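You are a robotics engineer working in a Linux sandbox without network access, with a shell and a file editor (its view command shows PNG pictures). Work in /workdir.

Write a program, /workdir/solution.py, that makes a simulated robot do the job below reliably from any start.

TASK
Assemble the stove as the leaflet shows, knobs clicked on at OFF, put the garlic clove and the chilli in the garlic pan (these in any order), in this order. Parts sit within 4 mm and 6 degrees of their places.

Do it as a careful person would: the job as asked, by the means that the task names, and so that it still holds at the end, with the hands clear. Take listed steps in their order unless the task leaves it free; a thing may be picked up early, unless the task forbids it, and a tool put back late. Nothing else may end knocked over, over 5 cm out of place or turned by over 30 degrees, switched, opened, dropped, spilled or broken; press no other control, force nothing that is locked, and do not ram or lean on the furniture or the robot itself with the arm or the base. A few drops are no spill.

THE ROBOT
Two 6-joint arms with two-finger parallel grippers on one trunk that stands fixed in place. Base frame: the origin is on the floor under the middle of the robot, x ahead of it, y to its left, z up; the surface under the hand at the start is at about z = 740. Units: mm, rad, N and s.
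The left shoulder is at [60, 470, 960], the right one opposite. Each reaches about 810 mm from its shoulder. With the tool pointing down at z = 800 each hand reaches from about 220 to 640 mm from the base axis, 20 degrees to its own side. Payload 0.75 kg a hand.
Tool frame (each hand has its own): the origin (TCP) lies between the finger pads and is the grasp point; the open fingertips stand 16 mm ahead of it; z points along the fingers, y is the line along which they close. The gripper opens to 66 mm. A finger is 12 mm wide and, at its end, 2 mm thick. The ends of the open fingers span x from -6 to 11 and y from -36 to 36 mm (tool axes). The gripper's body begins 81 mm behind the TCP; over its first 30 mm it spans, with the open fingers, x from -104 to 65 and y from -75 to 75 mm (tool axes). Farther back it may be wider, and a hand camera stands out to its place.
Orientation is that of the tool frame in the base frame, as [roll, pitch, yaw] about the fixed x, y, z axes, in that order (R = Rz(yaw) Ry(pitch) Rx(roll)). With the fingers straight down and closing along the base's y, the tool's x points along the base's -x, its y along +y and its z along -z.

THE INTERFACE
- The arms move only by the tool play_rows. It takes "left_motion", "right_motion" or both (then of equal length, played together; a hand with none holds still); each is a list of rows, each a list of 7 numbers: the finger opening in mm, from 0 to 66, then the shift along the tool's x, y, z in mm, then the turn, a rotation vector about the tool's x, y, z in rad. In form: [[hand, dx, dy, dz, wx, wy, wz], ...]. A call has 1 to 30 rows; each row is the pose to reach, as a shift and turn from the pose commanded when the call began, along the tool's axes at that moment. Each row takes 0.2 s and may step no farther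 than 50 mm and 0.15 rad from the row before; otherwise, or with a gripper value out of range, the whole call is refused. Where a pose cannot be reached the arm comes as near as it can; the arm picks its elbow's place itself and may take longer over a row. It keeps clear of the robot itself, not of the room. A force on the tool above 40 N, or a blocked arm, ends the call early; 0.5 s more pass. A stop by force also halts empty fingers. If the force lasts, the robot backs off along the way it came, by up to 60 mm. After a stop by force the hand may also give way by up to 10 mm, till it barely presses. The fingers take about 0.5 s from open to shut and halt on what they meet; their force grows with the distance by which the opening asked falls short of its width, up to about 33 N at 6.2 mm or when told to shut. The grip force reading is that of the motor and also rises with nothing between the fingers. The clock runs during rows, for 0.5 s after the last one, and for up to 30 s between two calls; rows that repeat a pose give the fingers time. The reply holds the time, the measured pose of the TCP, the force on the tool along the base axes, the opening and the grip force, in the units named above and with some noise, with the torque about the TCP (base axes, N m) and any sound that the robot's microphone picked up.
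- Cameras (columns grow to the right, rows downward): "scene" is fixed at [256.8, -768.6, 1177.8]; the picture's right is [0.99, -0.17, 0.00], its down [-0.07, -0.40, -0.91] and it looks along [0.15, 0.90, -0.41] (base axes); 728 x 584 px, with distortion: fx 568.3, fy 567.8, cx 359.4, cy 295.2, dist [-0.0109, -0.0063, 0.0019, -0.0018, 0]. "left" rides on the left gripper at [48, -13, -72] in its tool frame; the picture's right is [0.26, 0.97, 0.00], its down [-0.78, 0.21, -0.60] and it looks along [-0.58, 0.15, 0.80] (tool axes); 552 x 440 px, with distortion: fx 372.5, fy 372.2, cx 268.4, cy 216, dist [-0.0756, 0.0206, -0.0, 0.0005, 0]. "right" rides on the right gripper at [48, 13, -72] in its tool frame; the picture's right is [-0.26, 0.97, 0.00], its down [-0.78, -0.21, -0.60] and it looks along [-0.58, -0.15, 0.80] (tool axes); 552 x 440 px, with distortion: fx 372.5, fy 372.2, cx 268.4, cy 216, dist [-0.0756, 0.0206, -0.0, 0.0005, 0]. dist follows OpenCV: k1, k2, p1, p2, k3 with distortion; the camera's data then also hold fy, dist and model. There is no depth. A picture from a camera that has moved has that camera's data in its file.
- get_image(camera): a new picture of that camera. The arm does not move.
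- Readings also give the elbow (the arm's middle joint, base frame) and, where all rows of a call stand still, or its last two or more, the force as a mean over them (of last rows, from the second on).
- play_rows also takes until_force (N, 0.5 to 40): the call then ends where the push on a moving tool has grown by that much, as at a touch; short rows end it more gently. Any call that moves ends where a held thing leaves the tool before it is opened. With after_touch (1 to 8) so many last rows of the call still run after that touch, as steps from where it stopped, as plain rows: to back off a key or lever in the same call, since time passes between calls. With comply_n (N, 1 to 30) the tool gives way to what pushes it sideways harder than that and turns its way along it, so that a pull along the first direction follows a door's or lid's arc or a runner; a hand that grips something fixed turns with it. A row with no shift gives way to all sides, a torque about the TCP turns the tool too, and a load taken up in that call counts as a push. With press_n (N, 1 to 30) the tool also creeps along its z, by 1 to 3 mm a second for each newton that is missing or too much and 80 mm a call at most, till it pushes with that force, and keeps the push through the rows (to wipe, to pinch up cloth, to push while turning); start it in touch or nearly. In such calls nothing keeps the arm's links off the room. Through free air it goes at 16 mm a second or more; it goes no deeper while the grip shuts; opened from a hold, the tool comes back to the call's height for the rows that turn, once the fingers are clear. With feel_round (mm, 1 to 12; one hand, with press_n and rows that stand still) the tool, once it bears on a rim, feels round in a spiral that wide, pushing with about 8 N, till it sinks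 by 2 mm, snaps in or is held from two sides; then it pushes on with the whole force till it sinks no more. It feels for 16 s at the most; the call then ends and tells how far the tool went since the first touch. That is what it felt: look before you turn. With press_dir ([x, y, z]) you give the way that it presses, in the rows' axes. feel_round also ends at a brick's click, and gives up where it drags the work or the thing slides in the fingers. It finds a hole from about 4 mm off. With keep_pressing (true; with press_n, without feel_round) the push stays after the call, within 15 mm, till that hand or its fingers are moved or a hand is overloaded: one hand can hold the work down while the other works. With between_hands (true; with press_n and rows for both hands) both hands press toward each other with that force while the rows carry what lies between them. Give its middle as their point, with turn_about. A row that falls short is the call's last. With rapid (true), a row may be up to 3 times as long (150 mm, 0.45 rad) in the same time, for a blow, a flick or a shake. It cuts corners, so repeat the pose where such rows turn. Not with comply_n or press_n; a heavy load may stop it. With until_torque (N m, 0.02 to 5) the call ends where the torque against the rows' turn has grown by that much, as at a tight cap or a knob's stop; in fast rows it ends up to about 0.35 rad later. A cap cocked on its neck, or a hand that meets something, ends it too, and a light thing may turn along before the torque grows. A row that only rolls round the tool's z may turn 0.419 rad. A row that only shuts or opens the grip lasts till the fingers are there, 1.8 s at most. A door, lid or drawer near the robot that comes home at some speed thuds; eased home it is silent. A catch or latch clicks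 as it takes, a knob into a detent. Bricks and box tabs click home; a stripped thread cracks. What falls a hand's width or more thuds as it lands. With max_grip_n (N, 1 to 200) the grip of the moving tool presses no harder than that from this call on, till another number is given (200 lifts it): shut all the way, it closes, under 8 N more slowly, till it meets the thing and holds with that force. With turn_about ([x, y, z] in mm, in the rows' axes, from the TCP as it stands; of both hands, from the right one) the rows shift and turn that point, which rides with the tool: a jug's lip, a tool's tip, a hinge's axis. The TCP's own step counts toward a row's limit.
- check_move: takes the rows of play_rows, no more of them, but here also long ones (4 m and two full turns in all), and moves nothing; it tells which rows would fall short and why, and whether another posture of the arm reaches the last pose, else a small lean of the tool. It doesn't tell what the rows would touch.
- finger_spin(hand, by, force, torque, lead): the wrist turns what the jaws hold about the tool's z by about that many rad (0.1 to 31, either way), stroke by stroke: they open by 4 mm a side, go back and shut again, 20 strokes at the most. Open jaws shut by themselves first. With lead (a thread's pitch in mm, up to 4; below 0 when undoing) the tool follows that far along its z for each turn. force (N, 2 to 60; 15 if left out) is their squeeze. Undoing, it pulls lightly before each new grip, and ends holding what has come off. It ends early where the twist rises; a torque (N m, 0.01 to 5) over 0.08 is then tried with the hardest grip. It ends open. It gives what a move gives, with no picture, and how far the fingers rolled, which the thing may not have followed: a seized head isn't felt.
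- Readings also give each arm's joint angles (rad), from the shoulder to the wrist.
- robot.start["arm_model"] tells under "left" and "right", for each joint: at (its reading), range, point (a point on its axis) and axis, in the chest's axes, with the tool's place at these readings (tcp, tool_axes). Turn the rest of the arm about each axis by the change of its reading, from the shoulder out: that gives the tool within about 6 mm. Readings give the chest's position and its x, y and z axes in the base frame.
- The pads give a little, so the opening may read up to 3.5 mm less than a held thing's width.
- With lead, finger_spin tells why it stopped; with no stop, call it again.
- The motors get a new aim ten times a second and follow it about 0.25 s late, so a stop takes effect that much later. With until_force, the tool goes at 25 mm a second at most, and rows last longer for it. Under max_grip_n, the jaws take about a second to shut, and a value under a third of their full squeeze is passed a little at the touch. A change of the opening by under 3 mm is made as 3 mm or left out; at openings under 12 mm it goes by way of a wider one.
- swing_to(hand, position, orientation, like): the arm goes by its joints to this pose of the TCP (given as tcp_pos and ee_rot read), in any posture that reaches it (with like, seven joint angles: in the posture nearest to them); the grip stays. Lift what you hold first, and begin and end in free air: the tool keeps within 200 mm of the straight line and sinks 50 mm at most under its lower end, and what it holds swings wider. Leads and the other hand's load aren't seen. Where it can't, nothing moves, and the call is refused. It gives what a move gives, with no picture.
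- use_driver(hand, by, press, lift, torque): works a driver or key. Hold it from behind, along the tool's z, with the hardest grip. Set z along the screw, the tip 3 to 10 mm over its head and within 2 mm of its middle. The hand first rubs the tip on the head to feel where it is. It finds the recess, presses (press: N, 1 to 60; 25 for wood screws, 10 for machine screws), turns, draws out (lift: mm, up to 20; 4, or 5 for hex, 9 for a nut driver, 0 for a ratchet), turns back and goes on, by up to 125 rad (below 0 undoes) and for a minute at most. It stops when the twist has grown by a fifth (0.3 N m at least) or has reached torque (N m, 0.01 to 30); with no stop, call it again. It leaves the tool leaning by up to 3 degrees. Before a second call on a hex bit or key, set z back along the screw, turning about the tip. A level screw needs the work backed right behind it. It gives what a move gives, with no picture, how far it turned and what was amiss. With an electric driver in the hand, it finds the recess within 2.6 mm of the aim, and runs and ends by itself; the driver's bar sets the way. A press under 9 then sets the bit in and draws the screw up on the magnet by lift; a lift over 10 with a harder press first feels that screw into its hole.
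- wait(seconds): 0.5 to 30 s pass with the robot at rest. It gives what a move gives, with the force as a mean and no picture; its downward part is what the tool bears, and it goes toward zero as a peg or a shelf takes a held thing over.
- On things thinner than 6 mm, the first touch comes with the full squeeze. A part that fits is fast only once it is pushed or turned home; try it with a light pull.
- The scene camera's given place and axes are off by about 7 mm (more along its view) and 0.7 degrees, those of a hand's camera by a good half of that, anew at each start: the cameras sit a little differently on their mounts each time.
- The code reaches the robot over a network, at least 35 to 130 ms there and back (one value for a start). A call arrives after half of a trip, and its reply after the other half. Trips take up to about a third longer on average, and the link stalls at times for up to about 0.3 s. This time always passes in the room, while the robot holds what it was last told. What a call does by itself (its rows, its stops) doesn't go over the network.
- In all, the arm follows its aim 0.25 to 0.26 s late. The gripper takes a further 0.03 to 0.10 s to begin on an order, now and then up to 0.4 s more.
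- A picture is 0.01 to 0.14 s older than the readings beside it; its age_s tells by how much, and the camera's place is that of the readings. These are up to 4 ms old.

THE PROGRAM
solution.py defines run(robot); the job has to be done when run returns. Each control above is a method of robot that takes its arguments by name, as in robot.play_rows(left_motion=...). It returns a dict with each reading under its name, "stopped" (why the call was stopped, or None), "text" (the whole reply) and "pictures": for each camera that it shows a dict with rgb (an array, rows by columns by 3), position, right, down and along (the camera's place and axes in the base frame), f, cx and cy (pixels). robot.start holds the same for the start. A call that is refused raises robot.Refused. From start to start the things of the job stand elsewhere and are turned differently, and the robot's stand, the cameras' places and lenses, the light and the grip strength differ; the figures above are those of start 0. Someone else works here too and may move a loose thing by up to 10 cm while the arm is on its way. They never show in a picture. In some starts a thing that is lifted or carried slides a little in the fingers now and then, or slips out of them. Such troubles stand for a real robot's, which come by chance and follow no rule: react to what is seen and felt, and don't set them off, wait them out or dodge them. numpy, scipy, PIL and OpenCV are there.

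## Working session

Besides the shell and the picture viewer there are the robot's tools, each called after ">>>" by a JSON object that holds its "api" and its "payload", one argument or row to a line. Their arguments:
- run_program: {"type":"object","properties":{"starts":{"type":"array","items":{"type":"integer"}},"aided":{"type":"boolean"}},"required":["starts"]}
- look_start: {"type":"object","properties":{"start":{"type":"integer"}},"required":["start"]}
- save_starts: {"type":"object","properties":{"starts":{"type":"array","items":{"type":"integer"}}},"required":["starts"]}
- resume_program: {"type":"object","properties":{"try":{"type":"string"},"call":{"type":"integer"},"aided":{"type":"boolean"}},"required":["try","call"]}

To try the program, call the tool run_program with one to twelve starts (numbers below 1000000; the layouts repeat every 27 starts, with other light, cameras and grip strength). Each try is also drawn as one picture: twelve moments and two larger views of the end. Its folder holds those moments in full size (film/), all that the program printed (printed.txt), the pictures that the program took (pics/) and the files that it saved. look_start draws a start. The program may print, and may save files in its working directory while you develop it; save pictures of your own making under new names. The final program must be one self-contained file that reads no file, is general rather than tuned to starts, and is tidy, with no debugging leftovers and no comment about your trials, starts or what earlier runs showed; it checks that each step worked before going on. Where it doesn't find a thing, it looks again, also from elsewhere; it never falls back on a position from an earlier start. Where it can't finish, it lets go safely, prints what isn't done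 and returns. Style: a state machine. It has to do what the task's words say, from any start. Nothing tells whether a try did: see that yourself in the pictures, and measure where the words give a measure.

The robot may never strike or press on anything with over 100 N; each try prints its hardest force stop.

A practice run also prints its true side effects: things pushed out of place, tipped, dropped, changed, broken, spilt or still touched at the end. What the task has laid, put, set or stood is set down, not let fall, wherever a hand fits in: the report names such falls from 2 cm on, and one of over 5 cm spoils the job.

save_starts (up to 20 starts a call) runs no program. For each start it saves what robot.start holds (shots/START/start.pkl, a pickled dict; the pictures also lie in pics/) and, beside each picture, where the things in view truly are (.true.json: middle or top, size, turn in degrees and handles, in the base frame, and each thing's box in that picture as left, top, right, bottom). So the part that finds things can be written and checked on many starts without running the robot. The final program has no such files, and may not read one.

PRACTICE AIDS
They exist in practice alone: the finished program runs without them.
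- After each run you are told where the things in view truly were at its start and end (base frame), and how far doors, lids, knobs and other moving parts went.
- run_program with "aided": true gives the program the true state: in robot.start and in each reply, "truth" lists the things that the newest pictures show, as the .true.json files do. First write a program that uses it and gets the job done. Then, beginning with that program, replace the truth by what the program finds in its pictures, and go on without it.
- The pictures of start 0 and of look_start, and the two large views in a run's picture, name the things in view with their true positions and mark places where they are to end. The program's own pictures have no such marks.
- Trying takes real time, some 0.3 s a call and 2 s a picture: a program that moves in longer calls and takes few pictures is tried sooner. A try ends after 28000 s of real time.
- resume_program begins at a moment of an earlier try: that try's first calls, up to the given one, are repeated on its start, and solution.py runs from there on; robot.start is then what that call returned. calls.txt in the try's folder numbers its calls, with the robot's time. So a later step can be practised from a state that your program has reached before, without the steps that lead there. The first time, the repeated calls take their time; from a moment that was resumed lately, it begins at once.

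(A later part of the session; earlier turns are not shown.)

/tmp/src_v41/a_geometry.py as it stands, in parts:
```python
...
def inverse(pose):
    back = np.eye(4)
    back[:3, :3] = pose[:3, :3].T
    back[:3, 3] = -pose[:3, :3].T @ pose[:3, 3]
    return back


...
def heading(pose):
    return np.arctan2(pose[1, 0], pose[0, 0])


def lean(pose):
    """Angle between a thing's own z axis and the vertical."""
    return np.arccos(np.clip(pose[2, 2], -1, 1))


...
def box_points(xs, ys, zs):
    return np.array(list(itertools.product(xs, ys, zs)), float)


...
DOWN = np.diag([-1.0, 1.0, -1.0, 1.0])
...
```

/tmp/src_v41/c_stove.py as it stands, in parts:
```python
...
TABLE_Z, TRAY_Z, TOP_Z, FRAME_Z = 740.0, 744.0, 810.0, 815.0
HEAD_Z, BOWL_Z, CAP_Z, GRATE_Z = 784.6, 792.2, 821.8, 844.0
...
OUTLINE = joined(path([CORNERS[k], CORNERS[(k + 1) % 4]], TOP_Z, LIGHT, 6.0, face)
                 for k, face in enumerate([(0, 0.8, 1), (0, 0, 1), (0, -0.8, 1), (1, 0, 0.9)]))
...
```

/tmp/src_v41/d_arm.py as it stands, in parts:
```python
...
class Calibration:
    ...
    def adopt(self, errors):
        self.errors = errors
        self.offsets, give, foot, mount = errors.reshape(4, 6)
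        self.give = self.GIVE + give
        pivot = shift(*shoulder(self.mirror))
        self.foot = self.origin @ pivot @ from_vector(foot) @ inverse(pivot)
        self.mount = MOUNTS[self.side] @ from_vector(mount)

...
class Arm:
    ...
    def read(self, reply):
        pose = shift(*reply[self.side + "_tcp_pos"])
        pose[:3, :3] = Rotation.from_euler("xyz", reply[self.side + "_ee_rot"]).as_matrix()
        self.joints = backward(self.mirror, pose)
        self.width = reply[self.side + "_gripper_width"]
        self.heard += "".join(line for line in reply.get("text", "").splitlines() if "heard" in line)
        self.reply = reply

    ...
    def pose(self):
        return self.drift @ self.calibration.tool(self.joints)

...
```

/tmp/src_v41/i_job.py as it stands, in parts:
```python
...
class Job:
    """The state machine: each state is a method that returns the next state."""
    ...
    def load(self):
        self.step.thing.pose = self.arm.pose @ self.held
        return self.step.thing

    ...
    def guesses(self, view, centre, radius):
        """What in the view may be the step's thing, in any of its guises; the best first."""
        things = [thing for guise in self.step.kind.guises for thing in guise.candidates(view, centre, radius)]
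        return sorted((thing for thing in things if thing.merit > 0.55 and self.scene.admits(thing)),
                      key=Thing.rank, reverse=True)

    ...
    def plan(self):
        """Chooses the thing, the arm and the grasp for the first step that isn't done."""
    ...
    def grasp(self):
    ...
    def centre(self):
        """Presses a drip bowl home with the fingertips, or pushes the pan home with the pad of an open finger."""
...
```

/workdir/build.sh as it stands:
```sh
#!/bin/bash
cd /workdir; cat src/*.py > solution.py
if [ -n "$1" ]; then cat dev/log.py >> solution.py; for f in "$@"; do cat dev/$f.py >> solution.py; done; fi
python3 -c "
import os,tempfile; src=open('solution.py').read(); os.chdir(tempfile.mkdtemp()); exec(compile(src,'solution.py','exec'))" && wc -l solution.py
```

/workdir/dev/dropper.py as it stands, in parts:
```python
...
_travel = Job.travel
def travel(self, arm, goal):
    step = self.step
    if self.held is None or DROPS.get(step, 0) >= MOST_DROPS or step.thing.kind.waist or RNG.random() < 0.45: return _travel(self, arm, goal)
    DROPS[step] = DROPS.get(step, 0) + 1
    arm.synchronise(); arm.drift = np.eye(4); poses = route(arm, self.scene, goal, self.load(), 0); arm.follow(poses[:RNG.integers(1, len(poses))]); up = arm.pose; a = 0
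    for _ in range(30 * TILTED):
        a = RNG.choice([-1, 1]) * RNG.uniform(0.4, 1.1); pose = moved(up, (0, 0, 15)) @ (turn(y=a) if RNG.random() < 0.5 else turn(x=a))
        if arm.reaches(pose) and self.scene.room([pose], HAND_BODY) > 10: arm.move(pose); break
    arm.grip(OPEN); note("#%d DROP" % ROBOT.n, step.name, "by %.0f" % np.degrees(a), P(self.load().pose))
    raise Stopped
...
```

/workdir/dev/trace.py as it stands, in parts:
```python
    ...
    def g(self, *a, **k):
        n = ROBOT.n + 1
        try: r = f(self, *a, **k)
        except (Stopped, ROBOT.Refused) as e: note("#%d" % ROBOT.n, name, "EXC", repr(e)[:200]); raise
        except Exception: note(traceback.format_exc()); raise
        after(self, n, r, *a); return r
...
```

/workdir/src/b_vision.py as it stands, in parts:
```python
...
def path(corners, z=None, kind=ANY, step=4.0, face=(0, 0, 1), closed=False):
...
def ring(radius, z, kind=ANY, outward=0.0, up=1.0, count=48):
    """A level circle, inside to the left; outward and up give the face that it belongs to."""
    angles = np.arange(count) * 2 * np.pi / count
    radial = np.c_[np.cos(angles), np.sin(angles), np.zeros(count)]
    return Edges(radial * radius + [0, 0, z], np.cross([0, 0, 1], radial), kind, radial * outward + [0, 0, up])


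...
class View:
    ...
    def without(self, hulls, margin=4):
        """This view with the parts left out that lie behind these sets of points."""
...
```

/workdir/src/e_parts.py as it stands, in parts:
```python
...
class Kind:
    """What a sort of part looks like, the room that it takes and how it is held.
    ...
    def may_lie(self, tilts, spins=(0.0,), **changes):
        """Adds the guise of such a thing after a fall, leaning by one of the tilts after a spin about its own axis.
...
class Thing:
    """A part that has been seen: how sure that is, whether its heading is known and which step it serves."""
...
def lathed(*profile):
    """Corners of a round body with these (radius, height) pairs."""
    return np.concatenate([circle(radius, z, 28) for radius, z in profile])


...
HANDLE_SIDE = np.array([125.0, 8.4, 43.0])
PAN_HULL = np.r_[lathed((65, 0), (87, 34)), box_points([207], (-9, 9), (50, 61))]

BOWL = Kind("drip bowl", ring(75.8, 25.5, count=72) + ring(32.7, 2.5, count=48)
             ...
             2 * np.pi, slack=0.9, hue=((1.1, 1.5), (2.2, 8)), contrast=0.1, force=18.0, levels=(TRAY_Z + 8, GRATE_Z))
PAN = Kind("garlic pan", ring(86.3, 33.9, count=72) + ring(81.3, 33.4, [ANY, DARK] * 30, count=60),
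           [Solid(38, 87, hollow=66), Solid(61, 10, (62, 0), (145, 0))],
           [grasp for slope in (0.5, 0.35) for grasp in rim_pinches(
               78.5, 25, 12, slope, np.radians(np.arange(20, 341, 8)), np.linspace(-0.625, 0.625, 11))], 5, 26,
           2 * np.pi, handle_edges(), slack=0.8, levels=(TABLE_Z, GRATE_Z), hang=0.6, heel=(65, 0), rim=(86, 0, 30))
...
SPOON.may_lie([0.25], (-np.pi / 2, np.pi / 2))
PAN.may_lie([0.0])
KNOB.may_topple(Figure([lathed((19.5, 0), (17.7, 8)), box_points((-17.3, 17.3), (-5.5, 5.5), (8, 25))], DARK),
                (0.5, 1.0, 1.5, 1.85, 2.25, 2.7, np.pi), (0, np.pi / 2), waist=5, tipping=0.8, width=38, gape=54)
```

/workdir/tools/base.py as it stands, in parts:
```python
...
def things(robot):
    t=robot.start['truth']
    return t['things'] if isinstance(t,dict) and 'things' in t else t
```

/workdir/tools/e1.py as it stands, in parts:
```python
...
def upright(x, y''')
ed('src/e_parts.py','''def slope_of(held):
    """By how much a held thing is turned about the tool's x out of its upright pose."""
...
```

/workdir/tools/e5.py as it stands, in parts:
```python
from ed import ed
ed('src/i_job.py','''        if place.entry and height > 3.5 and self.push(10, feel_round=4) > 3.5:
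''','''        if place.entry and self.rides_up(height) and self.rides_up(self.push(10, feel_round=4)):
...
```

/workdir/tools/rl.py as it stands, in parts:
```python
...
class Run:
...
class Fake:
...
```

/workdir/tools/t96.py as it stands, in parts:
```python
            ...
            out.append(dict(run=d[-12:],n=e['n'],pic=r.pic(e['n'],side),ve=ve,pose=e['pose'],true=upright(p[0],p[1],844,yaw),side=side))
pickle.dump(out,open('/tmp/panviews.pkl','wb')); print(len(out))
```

```bash
cd /workdir/tools; (python3 /tmp/lean3.py "dict(tilts=np.arange(.15,1,.1),spins=(0,),n=200,cell=3,g=25)" &
python3 /tmp/lean3.py "dict(tilts=np.arange(.4,.95,.1),spins=(-.6,np.pi+.6),n=230,cell=3,h=1)"; wait)
```

```text
621 - | 623 0 5 0.69 -3 | 625 0 2 0.67? -0 | 631 0 54 0.59? -47 | 643 - | 647 - | 656 - | 658 0 5 0.60? 177 | 669 0 6 0.75 0 | 686 0 1 0.87 -6 | 692 - | 697 0 4 0.70? 166 | 706 - | 712 0 8 0.75 2 | 9 - | 19 0 2 0.81 -3 | 25 0 9 0.57? 171 | 38 0 5 0.62 2 | 54 - | 
 {'tilts': array([0.15, 0.25, 0.35, 0.45, 0.55, 0.65, 0.75, 0.85, 0.95]), 'spins': (0,), 'n': 200, 'cell': 3, 'g': 25} 919 10 6 6.7 s/view
621 0 1 0.77 -1 | 623 1 2 0.87 -1 | 625 0 6 0.59? -3 | 631 0 2 0.80 -6 | 643 - | 647 0 1 0.80 -0 | 656 0 2 0.83 -0 | 658 0 1 0.85? 179 | 669 0 19 0.69 -1 | 686 0 1 0.87 -1 | 692 - | 697 0 2 0.70? 8 | 706 0 2 0.72 0 | 712 0 2 0.82 1 | 9 0 4 0.80 -3 | 19 1 2 0.73 -2 | 25 - | 38 0 6 0.71 -0 | 54 0 6 0.63 -8 | 
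 {'tilts': array([0.4, 0.5, 0.6, 0.7, 0.8, 0.9]), 'spins': (-0.6, 3.741592653589793), 'n': 230, 'cell': 3, 'h': 1} 1658 15 12 8.7 s/view
```

```bash
cd /workdir; python3 - <<'E'
p='src/e_parts.py'; s=open(p).read()
s=s.replace("""PAN_HULL = np.r_[lathed((65, 0), (87, 34)), box_points([207], (-9, 9), (50, 61))]
""","""PAN_RIM, PAN_LIP = ring(86.3, 33.9, count=72), ring(81.3, 33.4, count=36)
""")
s=s.replace("""PAN = Kind("garlic pan", ring(86.3, 33.9, count=72) + ring(81.3""","""PAN = Kind("garlic pan", PAN_RIM + ring(81.3""")
s=s.replace("""PAN.may_lie([0.0])
""","""PAN.may_lie([0.0])
PAN_ASLANT = dict(body=PAN_RIM + PAN_LIP, edges=PAN_RIM + PAN_LIP + PAN.mark,
                  corners=np.r_[lathed((65, 0), (87, 34)), box_points([207], (-9, 9), (50, 61))])
PAN.may_lie((0.14, 0.27), pattern=PAN_RIM[::2], **PAN_ASLANT)
PAN.may_lie(np.arange(0.4, 0.95, 0.1), (-0.6, np.pi + 0.6), pattern=PAN_RIM[::2] + PAN.mark[::5], **PAN_ASLANT)
""")
open(p,'w').write(s)
p='src/i_job.py'; s=open(p).read()
s=s.replace('''        """What in the view may be the step's thing, in any of its guises; the best first."""
''','''        """What in the view may be the step's thing, in any of its guises; the best first."""
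        if centre[2] < TRAY_Z + 25:
            view = view.without([OUTLINE.points])
''')
open(p,'w').write(s)
E
cd tools; cat > /tmp/lean4.py <<'E'
import sys,time
sys.path.insert(0,'/workdir/tools')
from rl import *
T,V=pickle.load(open('/tmp/panviews.pkl','rb'))
r=Run('52_6'); cal=[e for e in r.log if e['t']=='cal'][0]
job=Job(Fake(6))
for a in job.arms: a.calibration.origin=cal[a.side][0]; a.calibration.adopt(cal[a.side][1])
job.scene.to_base=inverse(job.arms[0].calibration.foot)
for step in job.steps[:11]:
    step.thing = Thing(step.kind, step.places[0].pose.copy()); step.thing.step = step; step.done = True; job.scene.things.append(step.thing)
job.step=job.steps[11]
for v in V:
    if v.n in (647,658,9,712):
        t=time.time(); G=[g for z in (TABLE_Z,GRATE_Z) for g in job.guesses(v,(160,0,z),130)]; G.sort(key=Thing.rank,reverse=True)
        print(v.n,'%.0fs'%(time.time()-t),[([k is g.kind for k in PAN.guises].index(True),round(g.merit,2),bool(g.headed),g.pose[:3,3].round().tolist()) for g in G[:3]])
th=Thing(PAN.guises[-1],T); job.scene.things.append(th); t=time.time()
m=plan(job.arms,job.scene,job.step,th); print(time.time()-t)
if m: print(m.cost,m.arm.side,m.grasp[:3,3],(T@m.grasp)[:3,3],np.degrees(lean(T@m.grasp@DOWN)),np.degrees(heading(m.goal)))
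E
python3 /tmp/lean4.py
```

```text
647 31s [(3, np.float64(0.79), True, [181.0, 7.0, 779.0]), (3, np.float64(0.79), True, [181.0, 7.0, 779.0])]
658 26s [(3, np.float64(0.85), False, [181.0, 7.0, 781.0]), (3, np.float64(0.85), False, [180.0, 7.0, 781.0])]
712 26s [(3, np.float64(0.87), True, [180.0, 9.0, 782.0]), (3, np.float64(0.86), True, [180.0, 8.0, 781.0])]
9 30s [(3, np.float64(0.79), True, [179.0, 7.0, 782.0]), (0, np.float64(0.55), False, [33.0, 86.0, 844.0])]
3.601504325866699
1.8428933679042823 left [-68.28 -40.86  26.94] [152.11  49.67 846.33] 12.922223077454582 -125.00000000000001
```

```bash
cd /workdir; ./build.sh trace leanpan
```

```text
2173 solution.py
```

>>> {"api": "resume_program", "payload": {
  "try": "052_start6",
  "call": 617,
  "aided": true
}}

```text
start 6: the program ran to its end; ended at 2010 s after 227 calls; force stops 0; side effects: none; picture: runs/054_start6/film.png
truly, at the start (base frame, mm): table stove body middle [385.0, 251.0, 780.0], turned -89.0 degrees; drip bowl middle [580.0, -125.0, 757.0], turned -90.0 degrees; large burner head middle [283.0, -80.0, 766.0], turned -90.0 degrees; large burner cap middle [385.0, -242.0, 749.0], turned -90.0 degrees; pan support middle [553.0, 615.0, 761.0], turned 88.0 degrees; drip bowl middle [408.0, -125.0, 757.0], turned -90.0 degrees; small burner head middle [620.0, -245.0, 766.0], turned -90.0 degrees; small burner cap middle [283.0, -160.0, 749.0], turned -90.0 degrees; pan support middle [351.0, 630.0, 761.0], turned -90.0 degrees; stirring spoon middle [531.0, -308.0, 757.0], turned -90.0 degrees; garlic pan middle [659.0, 187.0, 770.0], turned -93.0 degrees; stove knob middle [283.0, -235.0, 756.0], turned -65.0 degrees; stove knob middle [283.0, -300.0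, 756.0], turned -130.0 degrees; garlic clove middle [456.0, -245.0, 753.0], turned -20.0 degrees; pan top [662.0, 251.0, 744.0], turned -93.0 degrees; chilli middle [541.0, -243.0, 752.0], turned 5.0 degrees
truly, at the end (base frame, mm): table stove body middle [385.0, 251.0, 780.0], turned -89.0 degrees; drip bowl middle [423.0, 124.0, 805.0], turned -103.0 degrees; large burner head middle [419.0, 382.0, 807.0], turned -30.0 degrees; large burner cap middle [419.0, 381.0, 827.0], turned -15.0 degrees; pan support middle [421.0, 121.0, 827.0], turned 1.0 degrees; drip bowl middle [419.0, 379.0, 805.0], turned -32.0 degrees; small burner head middle [423.0, 121.0, 807.0], turned -30.0 degrees; small burner cap middle [423.0, 121.0, 827.0], turned -45.0 degrees; pan support middle [418.0, 382.0, 827.0], turned -89.0 degrees; stirring spoon middle [387.0, 251.0, 816.0], turned -89.0 degrees; garlic pan middle [388.0, 70.0, 874.0], turned -124.0 degrees; stove knob middle [280.0, 380.0, 823.0], turned -89.0 degrees; stove knob middle [283.0, 120.0, 823.0], turned -89.0 degrees; garlic clove middle [420.0, 149.0, 856.0], turned 11.0 degrees; pan top [424.0, 122.0, 848.0], turned -124.0 degrees; chilli middle [414.0, 103.0, 856.0], turned -27.0 degrees
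All done.
```

```bash
cd /workdir; cut -c1-200 runs/054_start6/out.txt | grep -v "bring" | head -70
```

```text
#0 t=0 PLAN pan on the small burner try 1 left cost 1.9 tilt 29 from (277.0 -4.8 740.0|0.0 0.0 -94) to (35.0 -130.0 844.0|0.0 0.0 -125) 
  #4 EXAMINE g3 0.60? mid(9 -121 908) lean 39 -> None T(183 7 782| -75)
  #12 EXAMINE g2 0.57? mid(-8 -5 891) lean 18 -> None T(183 7 782| -75)
  #20 EXAMINE g3 0.56? mid(61 -162 931) lean 51 -> None 
  #32 EXAMINE g3 0.83 mid(201 4 802) lean 40 -> g3 0.83 mid(200 3 803) lean 41 T(183 7 782| -75)
#1 SEEK PLAN (180.6 7.3 779.7|36.8 -7.3 -75)
#37 t=1606 PLAN pan on the small burner try 2 left cost 1.8 tilt 13 from (180.6 7.3 779.7|36.8 -7.3 -75) to (35.0 -130.0 844.0|0.0 0.0 -125) 
   #40 track d[0. 0. 0.] 0.89 (180.4 6.9 779.9|36.7 -7.2 -75) was (0.2 0.4 -0.2|36.8 -7.3 -0) T(183 7 782| -75)
   #48 grasp CARRY w 3.1 33.3 (0.2 1.3 -1.6|-0.1 -0.1 0)
   #51 load d[0. 0. 0.] 0.90  slid (-0.3 -2.8 -3.9|0.3 1.9 -1) at (31.6 -127.8 927.9|1.2 -2.3 -127) T(33 -127 925| -128) w 3.1
   #55 load d[0. 0. 0.] 0.92  slid (-1.9 -6.6 -8.5|3.2 5.5 -2) at (32.6 -128.0 874.3|1.3 -5.5 -126) T(35 -130 876| -126) w 3.1
   #64 track d[0.1 0.1 0. ] 0.96 (39.8 -134.9 844.5|-0.1 0.1 -126) was (-1.5 -0.3 -0.5|0.0 0.0 1) T(40 -135 848| -126)
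   #66 track d[ 0.  -0.1  0. ] 0.94 (39.8 -135.3 844.6|0.0 0.2 -125) was (0.0 0.3 -0.1|-0.1 0.1 -0) T(40 -135 848| -126)
#67 RELOCATE False (384.1 236.5 0.0|0.0 0.0 6)
   CHECK FAILED CENTRE 2.87
#75 CENTRE CHECK (35.0 -130.0 844.0|0.0 0.0 -125)
   #88 track d[-0.   0.2  0. ] 0.93 (37.0 -129.0 844.3|-0.2 0.2 -125) was (-2.0 -1.0 -0.3|0.0 0.0 0) T(37 -130 848| -125)
   #90 track d[-0.  0. -0.] 0.96 (36.8 -129.5 844.2|-0.0 0.1 -125) was (0.2 0.5 0.1|-0.2 0.2 -0) T(37 -130 848| -125)
   CHECK done 0.98
#90 PLAN -> State.REVIEW garlic clove in the pan
   #92 track d[0. 0. 0.] 0.80 (34.9 130.3 809.3|-0.3 -0.4 0) was (0.1 -0.3 0.7|0.0 0.0 -0) T(35 130 827|0 -90)
   #94 track d[0.2 0.1 0.1] 1.00 (-103.7 130.3 810.4|-0.1 0.0 -0) was (-0.3 -0.3 0.6|0.0 0.0 0) T(-103 131 823|0 -90)
   #96 track d[ 0.1 -0.   0. ] 0.98 (-103.7 -129.9 810.2|-0.2 0.1 1) was (-0.3 -0.1 0.8|0.0 0.0 -1) T(-104 -129 823|0 -90)
   #98 track d[0. 0. 0.] 0.99 (1.8 -0.4 811.1|0.2 0.0 1) was (-1.8 0.4 -0.1|0.0 0.0 -1) T(2 -0 816|0 -90)
   #100 track d[0.2 0.  0.1] 0.91 (36.9 -128.9 844.4|-0.2 0.1 -125) was (0.1 -0.2 -0.4|0.0 0.0 0) T(37 -130 848| -125)
   #102 track d[0.  0.1 0. ] 0.95 (36.7 -129.5 844.7|0.0 0.0 -125) was (0.2 0.6 -0.4|-0.2 0.1 -0) T(37 -130 848| -125)
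#91 REVIEW PLAN (36.9 -129.1 844.4|-0.1 -0.1 -125)
#102 PLAN -> State.SURVEY garlic clove in the pan
SURVEY [] drip bowl 1.00 (35.0 130.0 792.2|0.0 0.0 0); drip bowl 1.00 (35.0 -130.0 792.2|0.0 0.0 0); large burner head 1.00 (35.0 130.0 784.6|0.0 0.0 0); small burner head 1.00 (35.0 -130.0 784.6|0.0 
#116 t=1784 PLAN garlic clove in the pan try 2 right cost 2.0 tilt 0 from (62.4 -496.0 744.1|-0.1 0.0 -23) to (-120.0 -185.0 810.0|0.0 0.0 0) 
   #118 track d[0. 0. 0.] 1.00 (62.5 -496.2 744.3|-0.2 0.0 -24) was (-0.0 0.2 -0.2|-0.1 0.0 0) T(62 -497 753|0 -21)
   #126 grasp CARRY w 18.6 1.1 (-1.3 0.0 -1.0|0.1 0.1 -0)
   #130 load d[-0.4 -0.2 -0.6] 0.73  slid (-1.0 1.1 -1.7|-0.5 0.0 -0) at (-124.6 -183.1 831.7|-0.5 -0.0 1) T(-124 -183 841|3 6) w 17.7
#140 t=1843 PLAN garlic clove in the pan try 3 left cost 1.1 tilt 0 from (-119.3 -184.0 810.0|0.0 0.0 -0) to (29.8 -110.7 847.0|0.0 0.0 15) 
   #143 track d[ 0.5  0.1 -0.4] 0.93 (-119.4 -185.0 810.1|-0.1 -0.0 1) was (0.1 1.0 -0.1|0.0 0.0 -1) T(-118 -185 819|0 5)
   #150 grasp CARRY w 19.2 0.1 (-1.1 0.0 -1.9|0.0 -0.0 -0)
   #153 load d[0. 0. 0.] 0.72  slid (-1.2 1.2 -1.6|-1.6 -0.2 0) at (32.9 -109.0 873.7|-1.7 -0.3 16) T(34 -109 883|0 20) w 18.0
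   #164 track d[0. 0. 0.] 0.94 (31.4 -104.0 847.1|-0.0 0.1 10) was (-0.6 -7.3 -0.1|0.0 0.0 6) T(33 -103 856|66 10)
   CHECK done 0.31
#164 PLAN -> State.REVIEW chilli in the pan
   #166 track d[0. 0. 0.] 0.94 (31.5 -104.0 847.0|-0.0 -0.0 6) was (-0.1 0.1 -0.0|0.0 0.0 3) T(33 -103 856|66 10)
#165 REVIEW PLAN (31.5 -104.0 847.0|-0.0 -0.0 6)
#166 t=1888 PLAN chilli in the pan try 1 right cost 2.0 tilt 0 from (147.3 -498.0 744.1|-0.0 -0.0 4) to (-120.0 -185.0 810.0|0.0 0.0 0) 
   #169 track d[0. 0. 0.] 0.76 (147.4 -497.1 743.9|0.0 0.0 4) was (-0.1 -0.9 0.2|-0.0 -0.0 0) T(147 -497 752|0 4)
   #173 grasp CARRY w 18.3 4.8 (0.3 0.0 1.0|-0.1 0.1 -0)
   #177 load d[-0.5 -0.2 -0.6] 0.45 UNSEEN slid (0.3 0.0 1.0|-0.1 0.1 -0) at (-122.7 -185.2 832.2|0.3 0.0 1) T(-122 -184 840|0 2) w 18.0
#191 t=1942 PLAN chilli in the pan try 2 left cost 1.1 tilt 0 from (-118.6 -183.8 810.0|0.0 0.0 -0) to (25.0 -147.3 847.0|0.0 0.0 -30) 
   #194 track d[ 0.5  0.1 -0.3] 0.86 (-119.1 -183.8 810.0|-0.0 -0.0 0) was (0.4 0.0 0.0|0.0 0.0 -1) T(-118 -183 818|0 1)
   #198 grasp CARRY w 18.6 5.2 (1.0 0.0 0.3|-0.1 0.7 0)
   #201 load d[0. 0. 0.] 0.57 UNSEEN slid (1.0 0.0 0.3|-0.1 0.7 0) at (24.9 -148.3 871.9|-0.0 0.2 -30) T(26 -148 880|1 -28) w 18.0
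   #209 track d[0. 0. 0.] 1.00 (24.8 -148.4 846.9|-0.0 0.0 -28) was (0.2 -0.7 0.1|0.0 0.0 -2) T(26 -148 856|0 -28)
   CHECK done 0.05
#209 PLAN -> State.REVIEW None
   #211 track d[0. 0. 0.] 0.78 (34.8 130.3 809.0|-0.1 -0.2 0) was (0.2 -0.0 1.0|0.0 0.0 0) T(35 130 827|0 -90)
   #213 track d[-0.   0.1  0. ] 1.00 (-103.7 130.4 810.2|-0.1 0.0 -0) was (-0.0 -0.1 0.8|0.0 0.0 0) T(-103 131 823|0 -90)
   #215 track d[ 0.1 -0.   0. ] 0.98 (-103.7 -129.8 810.2|-0.2 0.1 1) was (0.0 -0.0 0.8|0.0 0.0 -0) T(-104 -129 823|0 -90)
   #217 track d[0. 0. 0.] 1.00 (1.9 -0.4 811.0|0.1 -0.0 1) was (-0.1 -0.0 0.0|0.0 0.0 0) T(2 -0 816|0 -90)
   #219 track d[0. 0. 0.] 1.00 (1.9 -0.5 811.1|0.2 -0.1 1) was (0.0 0.1 -0.1|0.1 -0.0 -0) T(2 -0 816|0 -90)
   #221 track d[0.  0.1 0. ] 0.94 (37.1 -129.0 844.0|-0.4 0.1 -125) was (-0.3 -0.1 -0.0|0.0 0.0 0) T(37 -130 848| -125)
   #223 track d[-0. -0. -0.] 0.94 (36.8 -129.4 844.3|0.0 0.1 -125) was (0.3 0.4 -0.2|-0.4 0.1 -0) T(37 -130 848| -125)
   #225 track d[0. 0. 0.] 1.00 (24.8 -148.6 847.0|0.0 -0.0 -28) was (-0.1 0.2 0.0|0.0 0.0 0) T(26 -148 856|0 -28)
#210 REVIEW FINISH (24.8 -148.6 847.0|0.0 -0.0 -28)
JUDGE OK worst 2.9 stove [0. 0.] t=2009
cpu 439
```

```bash
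cd /workdir; rm -rf /tmp/src_v42; cp -r src /tmp/src_v42; cat > dev/pandrop.py <<'E'
STEPS, MOST_DROPS, TILTED = [6, 7, 11], 2, True
_travel3 = Job.travel
def travel3(self, arm, goal):
    if self.step is None or self.step.kind is not PAN: return _travel(self, arm, goal)
    for _ in range(1):
        return _travel3(self, arm, goal)
Job.travel = travel3
E
sed -i 's/RNG.random() < 0.45: return/RNG.random() < SPARE: return/' dev/dropper.py; echo "SPARE = 0.45" >> dev/dropper.py; echo "SPARE = 0.0" >> dev/pandrop.py; ./build.sh trace dropper pandrop
```

```text
2198 solution.py
```

>>> {"api": "run_program", "payload": {
  "starts": [0,2,5,9,13,17,20,24],
  "aided": true
}}

```text
start 0: the program ran to its end; ended at 906 s after 274 calls; force stops 0; side effects: none; picture: runs/055_start0/film.png
truly, at the start (base frame, mm): table stove body middle [429.0, 287.0, 780.0], turned -89.0 degrees; drip bowl middle [627.0, -80.0, 757.0], turned -91.0 degrees; large burner head middle [330.0, -31.0, 766.0], turned -91.0 degrees; large burner cap middle [430.0, -194.0, 749.0], turned -91.0 degrees; pan support middle [605.0, 669.0, 761.0], turned -93.0 degrees; drip bowl middle [455.0, -78.0, 757.0], turned -91.0 degrees; small burner head middle [665.0, -200.0, 766.0], turned -91.0 degrees; small burner cap middle [329.0, -111.0, 749.0], turned -91.0 degrees; pan support middle [397.0, 679.0, 761.0], turned -93.0 degrees; stirring spoon middle [575.0, -262.0, 757.0], turned -91.0 degrees; garlic pan middle [717.0, 193.0, 770.0], turned -91.0 degrees; stove knob middle [328.0, -186.0, 756.0], turned -66.0 degrees; stove knob middle [327.0, -251.0, 756.0], turned -131.0 degrees; garlic clove middle [501.0, -198.0, 753.0], turned -21.0 degrees; pan top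 [717.0, 257.0, 744.0], turned -91.0 degrees; chilli middle [586.0, -198.0, 752.0], turned 4.0 degrees
truly, at the end (base frame, mm): table stove body middle [429.0, 287.0, 780.0], turned -89.0 degrees; drip bowl middle [627.0, -80.0, 757.0], turned -91.0 degrees; large burner head middle [330.0, -31.0, 766.0], turned -91.0 degrees; large burner cap middle [430.0, -194.0, 749.0], turned -91.0 degrees; pan support middle [465.0, 158.0, 827.0], turned -179.0 degrees; drip bowl middle [455.0, -78.0, 757.0], turned -91.0 degrees; small burner head middle [665.0, -200.0, 766.0], turned -91.0 degrees; small burner cap middle [329.0, -111.0, 749.0], turned -91.0 degrees; pan support middle [463.0, 417.0, 827.0], turned -89.0 degrees; stirring spoon middle [575.0, -262.0, 757.0], turned -91.0 degrees; garlic pan middle [429.0, 104.0, 874.0], turned -124.0 degrees; stove knob middle [328.0, -186.0, 756.0], turned -66.0 degrees; stove knob middle [327.0, -251.0, 756.0], turned -131.0 degrees; garlic clove middle [501.0, -198.0, 753.0], turned -21.0 degrees; pan top [465.0, 157.0, 848.0], turned -124.0 degrees; chilli middle [586.0, -198.0, 752.0], turned 4.0 degrees
All done.

start 2: the program ran to its end; ended at 647 s after 197 calls; force stops 0; side effects: none; picture: runs/055_start2/film.png
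truly, at the start (base frame, mm): table stove body middle [367.0, 240.0, 780.0], turned -90.0 degrees; drip bowl middle [580.0, -125.0, 757.0], turned -90.0 degrees; large burner head middle [283.0, -80.0, 766.0], turned -90.0 degrees; large burner cap middle [385.0, -242.0, 749.0], turned -90.0 degrees; pan support middle [564.0, 619.0, 761.0], turned -94.0 degrees; drip bowl middle [408.0, -125.0, 757.0], turned -90.0 degrees; small burner head middle [620.0, -245.0, 766.0], turned -90.0 degrees; small burner cap middle [283.0, -160.0, 749.0], turned -90.0 degrees; pan support middle [357.0, 632.0, 761.0], turned -94.0 degrees; stirring spoon middle [531.0, -308.0, 757.0], turned -90.0 degrees; garlic pan middle [662.0, 205.0, 770.0], turned -91.0 degrees; stove knob middle [283.0, -235.0, 756.0], turned -65.0 degrees; stove knob middle [283.0, -300.0, 756.0], turned -130.0 degrees; garlic clove middle [456.0, -245.0, 753.0], turned -20.0 degrees; pan top [663.0, 269.0, 744.0], turned -91.0 degrees; chilli middle [541.0, -244.0, 752.0], turned 5.0 degrees
truly, at the end (base frame, mm): table stove body middle [367.0, 240.0, 780.0], turned -90.0 degrees; drip bowl middle [580.0, -125.0, 757.0], turned -90.0 degrees; large burner head middle [283.0, -80.0, 766.0], turned -90.0 degrees; large burner cap middle [385.0, -242.0, 749.0], turned -90.0 degrees; pan support middle [401.0, 108.0, 827.0], turned 179.0 degrees; drip bowl middle [408.0, -125.0, 757.0], turned -90.0 degrees; small burner head middle [620.0, -245.0, 766.0], turned -90.0 degrees; small burner cap middle [283.0, -160.0, 749.0], turned -90.0 degrees; pan support middle [402.0, 369.0, 827.0], turned -90.0 degrees; stirring spoon middle [531.0, -308.0, 757.0], turned -90.0 degrees; garlic pan middle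 [363.0, 58.0, 874.0], turned -126.0 degrees; stove knob middle [283.0, -235.0, 756.0], turned -65.0 degrees; stove knob middle [283.0, -300.0, 756.0], turned -130.0 degrees; garlic clove middle [456.0, -245.0, 753.0], turned -20.0 degrees; pan top [401.0, 109.0, 848.0], turned -126.0 degrees; chilli middle [541.0, -244.0, 752.0], turned 5.0 degrees
All done.

start 5: the program ran to its end; ended at 784 s after 248 calls; force stops 0; side effects: none; picture: runs/055_start5/film.png
truly, at the start (base frame, mm): table stove body middle [450.0, 289.0, 780.0], turned -87.0 degrees; drip bowl middle [630.0, -75.0, 757.0], turned -90.0 degrees; large burner head middle [333.0, -30.0, 766.0], turned -90.0 degrees; large burner cap middle [435.0, -192.0, 749.0], turned -90.0 degrees; pan support middle [606.0, 682.0, 761.0], turned -90.0 degrees; drip bowl middle [458.0, -75.0, 757.0], turned -90.0 degrees; small burner head middle [670.0, -195.0, 766.0], turned -90.0 degrees; small burner cap middle [333.0, -110.0, 749.0], turned -90.0 degrees; pan support middle [398.0, 682.0, 761.0], turned -90.0 degrees; stirring spoon middle [581.0, -258.0, 757.0], turned -90.0 degrees; garlic pan middle [707.0, 223.0, 770.0], turned -90.0 degrees; stove knob middle [333.0, -185.0, 756.0], turned -65.0 degrees; stove knob middle [333.0, -250.0, 756.0], turned -130.0 degrees; garlic clove middle [506.0, -195.0, 753.0], turned -20.0 degrees; pan top [708.0, 287.0, 744.0], turned -90.0 degrees; chilli middle [591.0, -194.0, 752.0], turned 5.0 degrees
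truly, at the end (base frame, mm): table stove body middle [449.0, 289.0, 780.0], turned -87.0 degrees; drip bowl middle [630.0, -75.0, 757.0], turned -90.0 degrees; large burner head middle [333.0, -30.0, 766.0], turned -90.0 degrees; large burner cap middle [435.0, -192.0, 749.0], turned -90.0 degrees; pan support middle [492.0, 161.0, 827.0], turned -177.0 degrees; drip bowl middle [458.0, -75.0, 757.0], turned -90.0 degrees; small burner head middle [670.0, -195.0, 766.0], turned -90.0 degrees; small burner cap middle [333.0, -110.0, 749.0], turned -90.0 degrees; pan support middle [478.0, 422.0, 827.0], turned -87.0 degrees; stirring spoon middle [581.0, -258.0, 757.0], turned -90.0 degrees; garlic pan middle [458.0, 106.0, 874.0], turned -121.0 degrees; stove knob middle [333.0, -185.0, 756.0], turned -65.0 degrees; stove knob middle [333.0, -250.0, 756.0], turned -130.0 degrees; garlic clove middle [506.0, -195.0, 753.0], turned -20.0 degrees; pan top [491.0, 161.0, 848.0], turned -121.0 degrees; chilli middle [591.0, -194.0, 752.0], turned 5.0 degrees
All done.

start 9: the program ran to its end; ended at 1077 s after 268 calls; force stops 0; side effects: none; picture: runs/055_start9/film.png
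truly, at the start (base frame, mm): table stove body middle [443.0, 282.0, 780.0], turned -86.0 degrees; drip bowl middle [627.0, -76.0, 757.0], turned -89.0 degrees; large burner head middle [330.0, -33.0, 766.0], turned -89.0 degrees; large burner cap middle [433.0, -194.0, 749.0], turned -89.0 degrees; pan support middle [604.0, 684.0, 761.0], turned -88.0 degrees; drip bowl middle [455.0, -77.0, 757.0], turned -89.0 degrees; small burner head middle [669.0, -195.0, 766.0], turned -89.0 degrees; small burner cap middle [331.0, -113.0, 749.0], turned -89.0 degrees; pan support middle [396.0, 675.0, 761.0], turned -88.0 degrees; stirring spoon middle [580.0, -259.0, 757.0], turned -89.0 degrees; garlic pan middle [710.0, 226.0, 770.0], turned -90.0 degrees; stove knob middle [331.0, -188.0, 756.0], turned -64.0 degrees; stove knob middle [332.0, -253.0, 756.0], turned -129.0 degrees; garlic clove middle [504.0, -197.0, 753.0], turned -19.0 degrees; pan top [710.0, 290.0, 744.0], turned -90.0 degrees; chilli middle [589.0, -195.0, 752.0], turned 6.0 degrees
truly, at the end (base frame, mm): table stove body middle [443.0, 282.0, 780.0], turned -86.0 degrees; drip bowl middle [627.0, -76.0, 757.0], turned -89.0 degrees; large burner head middle [330.0, -33.0, 766.0], turned -89.0 degrees; large burner cap middle [433.0, -194.0, 749.0], turned -89.0 degrees; pan support middle [489.0, 155.0, 827.0], turned -176.0 degrees; drip bowl middle [455.0, -77.0, 757.0], turned -89.0 degrees; small burner head middle [669.0, -195.0, 766.0], turned -89.0 degrees; small burner cap middle [331.0, -113.0, 749.0], turned -89.0 degrees; pan support middle [469.0, 413.0, 827.0], turned -86.0 degrees; stirring spoon middle [580.0, -259.0, 757.0], turned -89.0 degrees; garlic pan middle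 [455.0, 100.0, 874.0], turned -122.0 degrees; stove knob middle [331.0, -188.0, 756.0], turned -64.0 degrees; stove knob middle [332.0, -253.0, 756.0], turned -129.0 degrees; garlic clove middle [504.0, -197.0, 753.0], turned -19.0 degrees; pan top [489.0, 154.0, 848.0], turned -122.0 degrees; chilli middle [589.0, -195.0, 752.0], turned 6.0 degrees
All done.

start 13: the program ran to its end; ended at 695 s after 208 calls; force stops 0; side effects: none; picture: runs/055_start13/film.png
truly, at the start (base frame, mm): table stove body middle [434.0, 195.0, 780.0], turned -87.0 degrees; drip bowl middle [631.0, -195.0, 757.0], turned -93.0 degrees; large burner head middle [337.0, -133.0, 766.0], turned -93.0 degrees; large burner cap middle [429.0, -300.0, 749.0], turned -93.0 degrees; pan support middle [611.0, 577.0, 761.0], turned -91.0 degrees; drip bowl middle [459.0, -185.0, 757.0], turned -93.0 degrees; small burner head middle [664.0, -317.0, 766.0], turned -93.0 degrees; small burner cap middle [332.0, -213.0, 749.0], turned -93.0 degrees; pan support middle [403.0, 581.0, 761.0], turned -91.0 degrees; stirring spoon middle [571.0, -375.0, 757.0], turned -93.0 degrees; garlic pan middle [709.0, 134.0, 770.0], turned -86.0 degrees; stove knob middle [328.0, -287.0, 756.0], turned -68.0 degrees; stove knob middle [324.0, -352.0, 756.0], turned -133.0 degrees; garlic clove middle [500.0, -307.0, 753.0], turned -23.0 degrees; pan top [704.0, 198.0, 744.0], turned -86.0 degrees; chilli middle [585.0, -311.0, 752.0], turned 2.0 degrees
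truly, at the end (base frame, mm): table stove body middle [434.0, 195.0, 780.0], turned -87.0 degrees; drip bowl middle [631.0, -195.0, 757.0], turned -93.0 degrees; large burner head middle [337.0, -133.0, 766.0], turned -93.0 degrees; large burner cap middle [429.0, -300.0, 749.0], turned -93.0 degrees; pan support middle [476.0, 66.0, 827.0], turned -177.0 degrees; drip bowl middle [459.0, -185.0, 757.0], turned -93.0 degrees; small burner head middle [664.0, -317.0, 766.0], turned -93.0 degrees; small burner cap middle [332.0, -213.0, 749.0], turned -93.0 degrees; pan support middle [463.0, 326.0, 827.0], turned -87.0 degrees; stirring spoon middle [571.0, -375.0, 757.0], turned -93.0 degrees; garlic pan middle [439.0, 11.0, 874.0], turned -124.0 degrees; stove knob middle [328.0, -287.0, 756.0], turned -68.0 degrees; stove knob middle [324.0, -352.0, 756.0], turned -133.0 degrees; garlic clove middle [500.0, -307.0, 753.0], turned -23.0 degrees; pan top [475.0, 64.0, 848.0], turned -124.0 degrees; chilli middle [585.0, -311.0, 752.0], turned 2.0 degrees
All done.

start 17: the program ran to its end; ended at 757 s after 253 calls; force stops 0; side effects: none; picture: runs/055_start17/film.png
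truly, at the start (base frame, mm): table stove body middle [442.0, 302.0, 780.0], turned -89.0 degrees; drip bowl middle [633.0, -95.0, 757.0], turned -93.0 degrees; large burner head middle [339.0, -35.0, 766.0], turned -93.0 degrees; large burner cap middle [432.0, -202.0, 749.0], turned -93.0 degrees; pan support middle [607.0, 684.0, 761.0], turned -92.0 degrees; drip bowl middle [461.0, -86.0, 757.0], turned -93.0 degrees; small burner head middle [667.0, -217.0, 766.0], turned -93.0 degrees; small burner cap middle [334.0, -115.0, 749.0], turned -93.0 degrees; pan support middle [399.0, 693.0, 761.0], turned -92.0 degrees; stirring spoon middle [574.0, -275.0, 757.0], turned -93.0 degrees; garlic pan middle [705.0, 242.0, 770.0], turned -91.0 degrees; stove knob middle [331.0, -190.0, 756.0], turned -68.0 degrees; stove knob middle [327.0, -255.0, 756.0], turned -133.0 degrees; garlic clove middle [502.0, -208.0, 753.0], turned -23.0 degrees; pan top [706.0, 306.0, 744.0], turned -91.0 degrees; chilli middle [588.0, -211.0, 752.0], turned 2.0 degrees
truly, at the end (base frame, mm): table stove body middle [442.0, 302.0, 780.0], turned -89.0 degrees; drip bowl middle [633.0, -95.0, 757.0], turned -93.0 degrees; large burner head middle [339.0, -35.0, 766.0], turned -93.0 degrees; large burner cap middle [432.0, -202.0, 749.0], turned -93.0 degrees; pan support middle [479.0, 173.0, 827.0], turned -178.0 degrees; drip bowl middle [461.0, -86.0, 757.0], turned -93.0 degrees; small burner head middle [667.0, -217.0, 766.0], turned -93.0 degrees; small burner cap middle [334.0, -115.0, 749.0], turned -93.0 degrees; pan support middle [475.0, 432.0, 827.0], turned -89.0 degrees; stirring spoon middle [574.0, -275.0, 757.0], turned -93.0 degrees; garlic pan middle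 [443.0, 120.0, 874.0], turned -125.0 degrees; stove knob middle [331.0, -190.0, 756.0], turned -68.0 degrees; stove knob middle [327.0, -255.0, 756.0], turned -133.0 degrees; garlic clove middle [502.0, -208.0, 753.0], turned -23.0 degrees; pan top [479.0, 173.0, 848.0], turned -125.0 degrees; chilli middle [588.0, -211.0, 752.0], turned 2.0 degrees
All done.

start 20: the program ran to its end; ended at 850 s after 286 calls; force stops 0; side effects: none; picture: runs/055_start20/film.png
truly, at the start (base frame, mm): table stove body middle [404.0, 174.0, 780.0], turned -91.0 degrees; drip bowl middle [577.0, -190.0, 757.0], turned -92.0 degrees; large burner head middle [281.0, -137.0, 766.0], turned -92.0 degrees; large burner cap middle [379.0, -302.0, 749.0], turned -92.0 degrees; pan support middle [559.0, 580.0, 761.0], turned -90.0 degrees; drip bowl middle [405.0, -186.0, 757.0], turned -92.0 degrees; small burner head middle [614.0, -311.0, 766.0], turned -92.0 degrees; small burner cap middle [279.0, -217.0, 749.0], turned -92.0 degrees; pan support middle [351.0, 580.0, 761.0], turned -90.0 degrees; stirring spoon middle [523.0, -372.0, 757.0], turned -92.0 degrees; garlic pan middle [663.0, 113.0, 770.0], turned -93.0 degrees; stove knob middle [277.0, -292.0, 756.0], turned -67.0 degrees; stove knob middle [275.0, -357.0, 756.0], turned -132.0 degrees; garlic clove middle [449.0, -307.0, 753.0], turned -22.0 degrees; pan top [666.0, 177.0, 744.0], turned -93.0 degrees; chilli middle [535.0, -308.0, 752.0], turned 3.0 degrees
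truly, at the end (base frame, mm): table stove body middle [404.0, 174.0, 780.0], turned -91.0 degrees; drip bowl middle [577.0, -190.0, 757.0], turned -92.0 degrees; large burner head middle [281.0, -137.0, 766.0], turned -92.0 degrees; large burner cap middle [379.0, -302.0, 749.0], turned -92.0 degrees; pan support middle [441.0, 303.0, 827.0], turned -91.0 degrees; drip bowl middle [405.0, -186.0, 757.0], turned -92.0 degrees; small burner head middle [614.0, -311.0, 766.0], turned -92.0 degrees; small burner cap middle [279.0, -217.0, 749.0], turned -92.0 degrees; pan support middle [435.0, 45.0, 827.0], turned 179.0 degrees; stirring spoon middle [523.0, -372.0, 757.0], turned -92.0 degrees; garlic pan middle [401.0, -7.0, 874.0], turned -124.0 degrees; stove knob middle [277.0, -292.0, 756.0], turned -67.0 degrees; stove knob middle [275.0, -357.0, 756.0], turned -132.0 degrees; garlic clove middle [449.0, -307.0, 753.0], turned -22.0 degrees; pan top [437.0, 45.0, 848.0], turned -124.0 degrees; chilli middle [535.0, -308.0, 752.0], turned 3.0 degrees
All done.

start 24: the program ran to its end; ended at 705 s after 220 calls; force stops 0; side effects: none; picture: runs/055_start24/film.png
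truly, at the start (base frame, mm): table stove body middle [362.0, 301.0, 780.0], turned -91.0 degrees; drip bowl middle [580.0, -75.0, 757.0], turned -90.0 degrees; large burner head middle [283.0, -30.0, 766.0], turned -90.0 degrees; large burner cap middle [385.0, -192.0, 749.0], turned -90.0 degrees; pan support middle [551.0, 679.0, 761.0], turned -90.0 degrees; drip bowl middle [408.0, -75.0, 757.0], turned -90.0 degrees; small burner head middle [620.0, -195.0, 766.0], turned -90.0 degrees; small burner cap middle [283.0, -110.0, 749.0], turned -90.0 degrees; pan support middle [343.0, 679.0, 761.0], turned -90.0 degrees; stirring spoon middle [531.0, -258.0, 757.0], turned -90.0 degrees; garlic pan middle [659.0, 229.0, 770.0], turned -91.0 degrees; stove knob middle [283.0, -185.0, 756.0], turned -65.0 degrees; stove knob middle [283.0, -250.0, 756.0], turned -130.0 degrees; garlic clove middle [456.0, -195.0, 753.0], turned -20.0 degrees; pan top [661.0, 293.0, 744.0], turned -91.0 degrees; chilli middle [541.0, -194.0, 752.0], turned 5.0 degrees
truly, at the end (base frame, mm): table stove body middle [362.0, 301.0, 780.0], turned -91.0 degrees; drip bowl middle [580.0, -75.0, 757.0], turned -90.0 degrees; large burner head middle [283.0, -30.0, 766.0], turned -90.0 degrees; large burner cap middle [385.0, -192.0, 749.0], turned -90.0 degrees; pan support middle [400.0, 430.0, 827.0], turned -91.0 degrees; drip bowl middle [408.0, -75.0, 757.0], turned -90.0 degrees; small burner head middle [620.0, -195.0, 766.0], turned -90.0 degrees; small burner cap middle [283.0, -110.0, 749.0], turned -90.0 degrees; pan support middle [394.0, 170.0, 827.0], turned 179.0 degrees; stirring spoon middle [531.0, -258.0, 757.0], turned -90.0 degrees; garlic pan middle [357.0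, 118.0, 874.0], turned -125.0 degrees; stove knob middle [283.0, -185.0, 756.0], turned -65.0 degrees; stove knob middle [283.0, -250.0, 756.0], turned -130.0 degrees; garlic clove middle [456.0, -195.0, 753.0], turned -20.0 degrees; pan top [394.0, 170.0, 848.0], turned -125.0 degrees; chilli middle [541.0, -194.0, 752.0], turned 5.0 degrees
All done.
```

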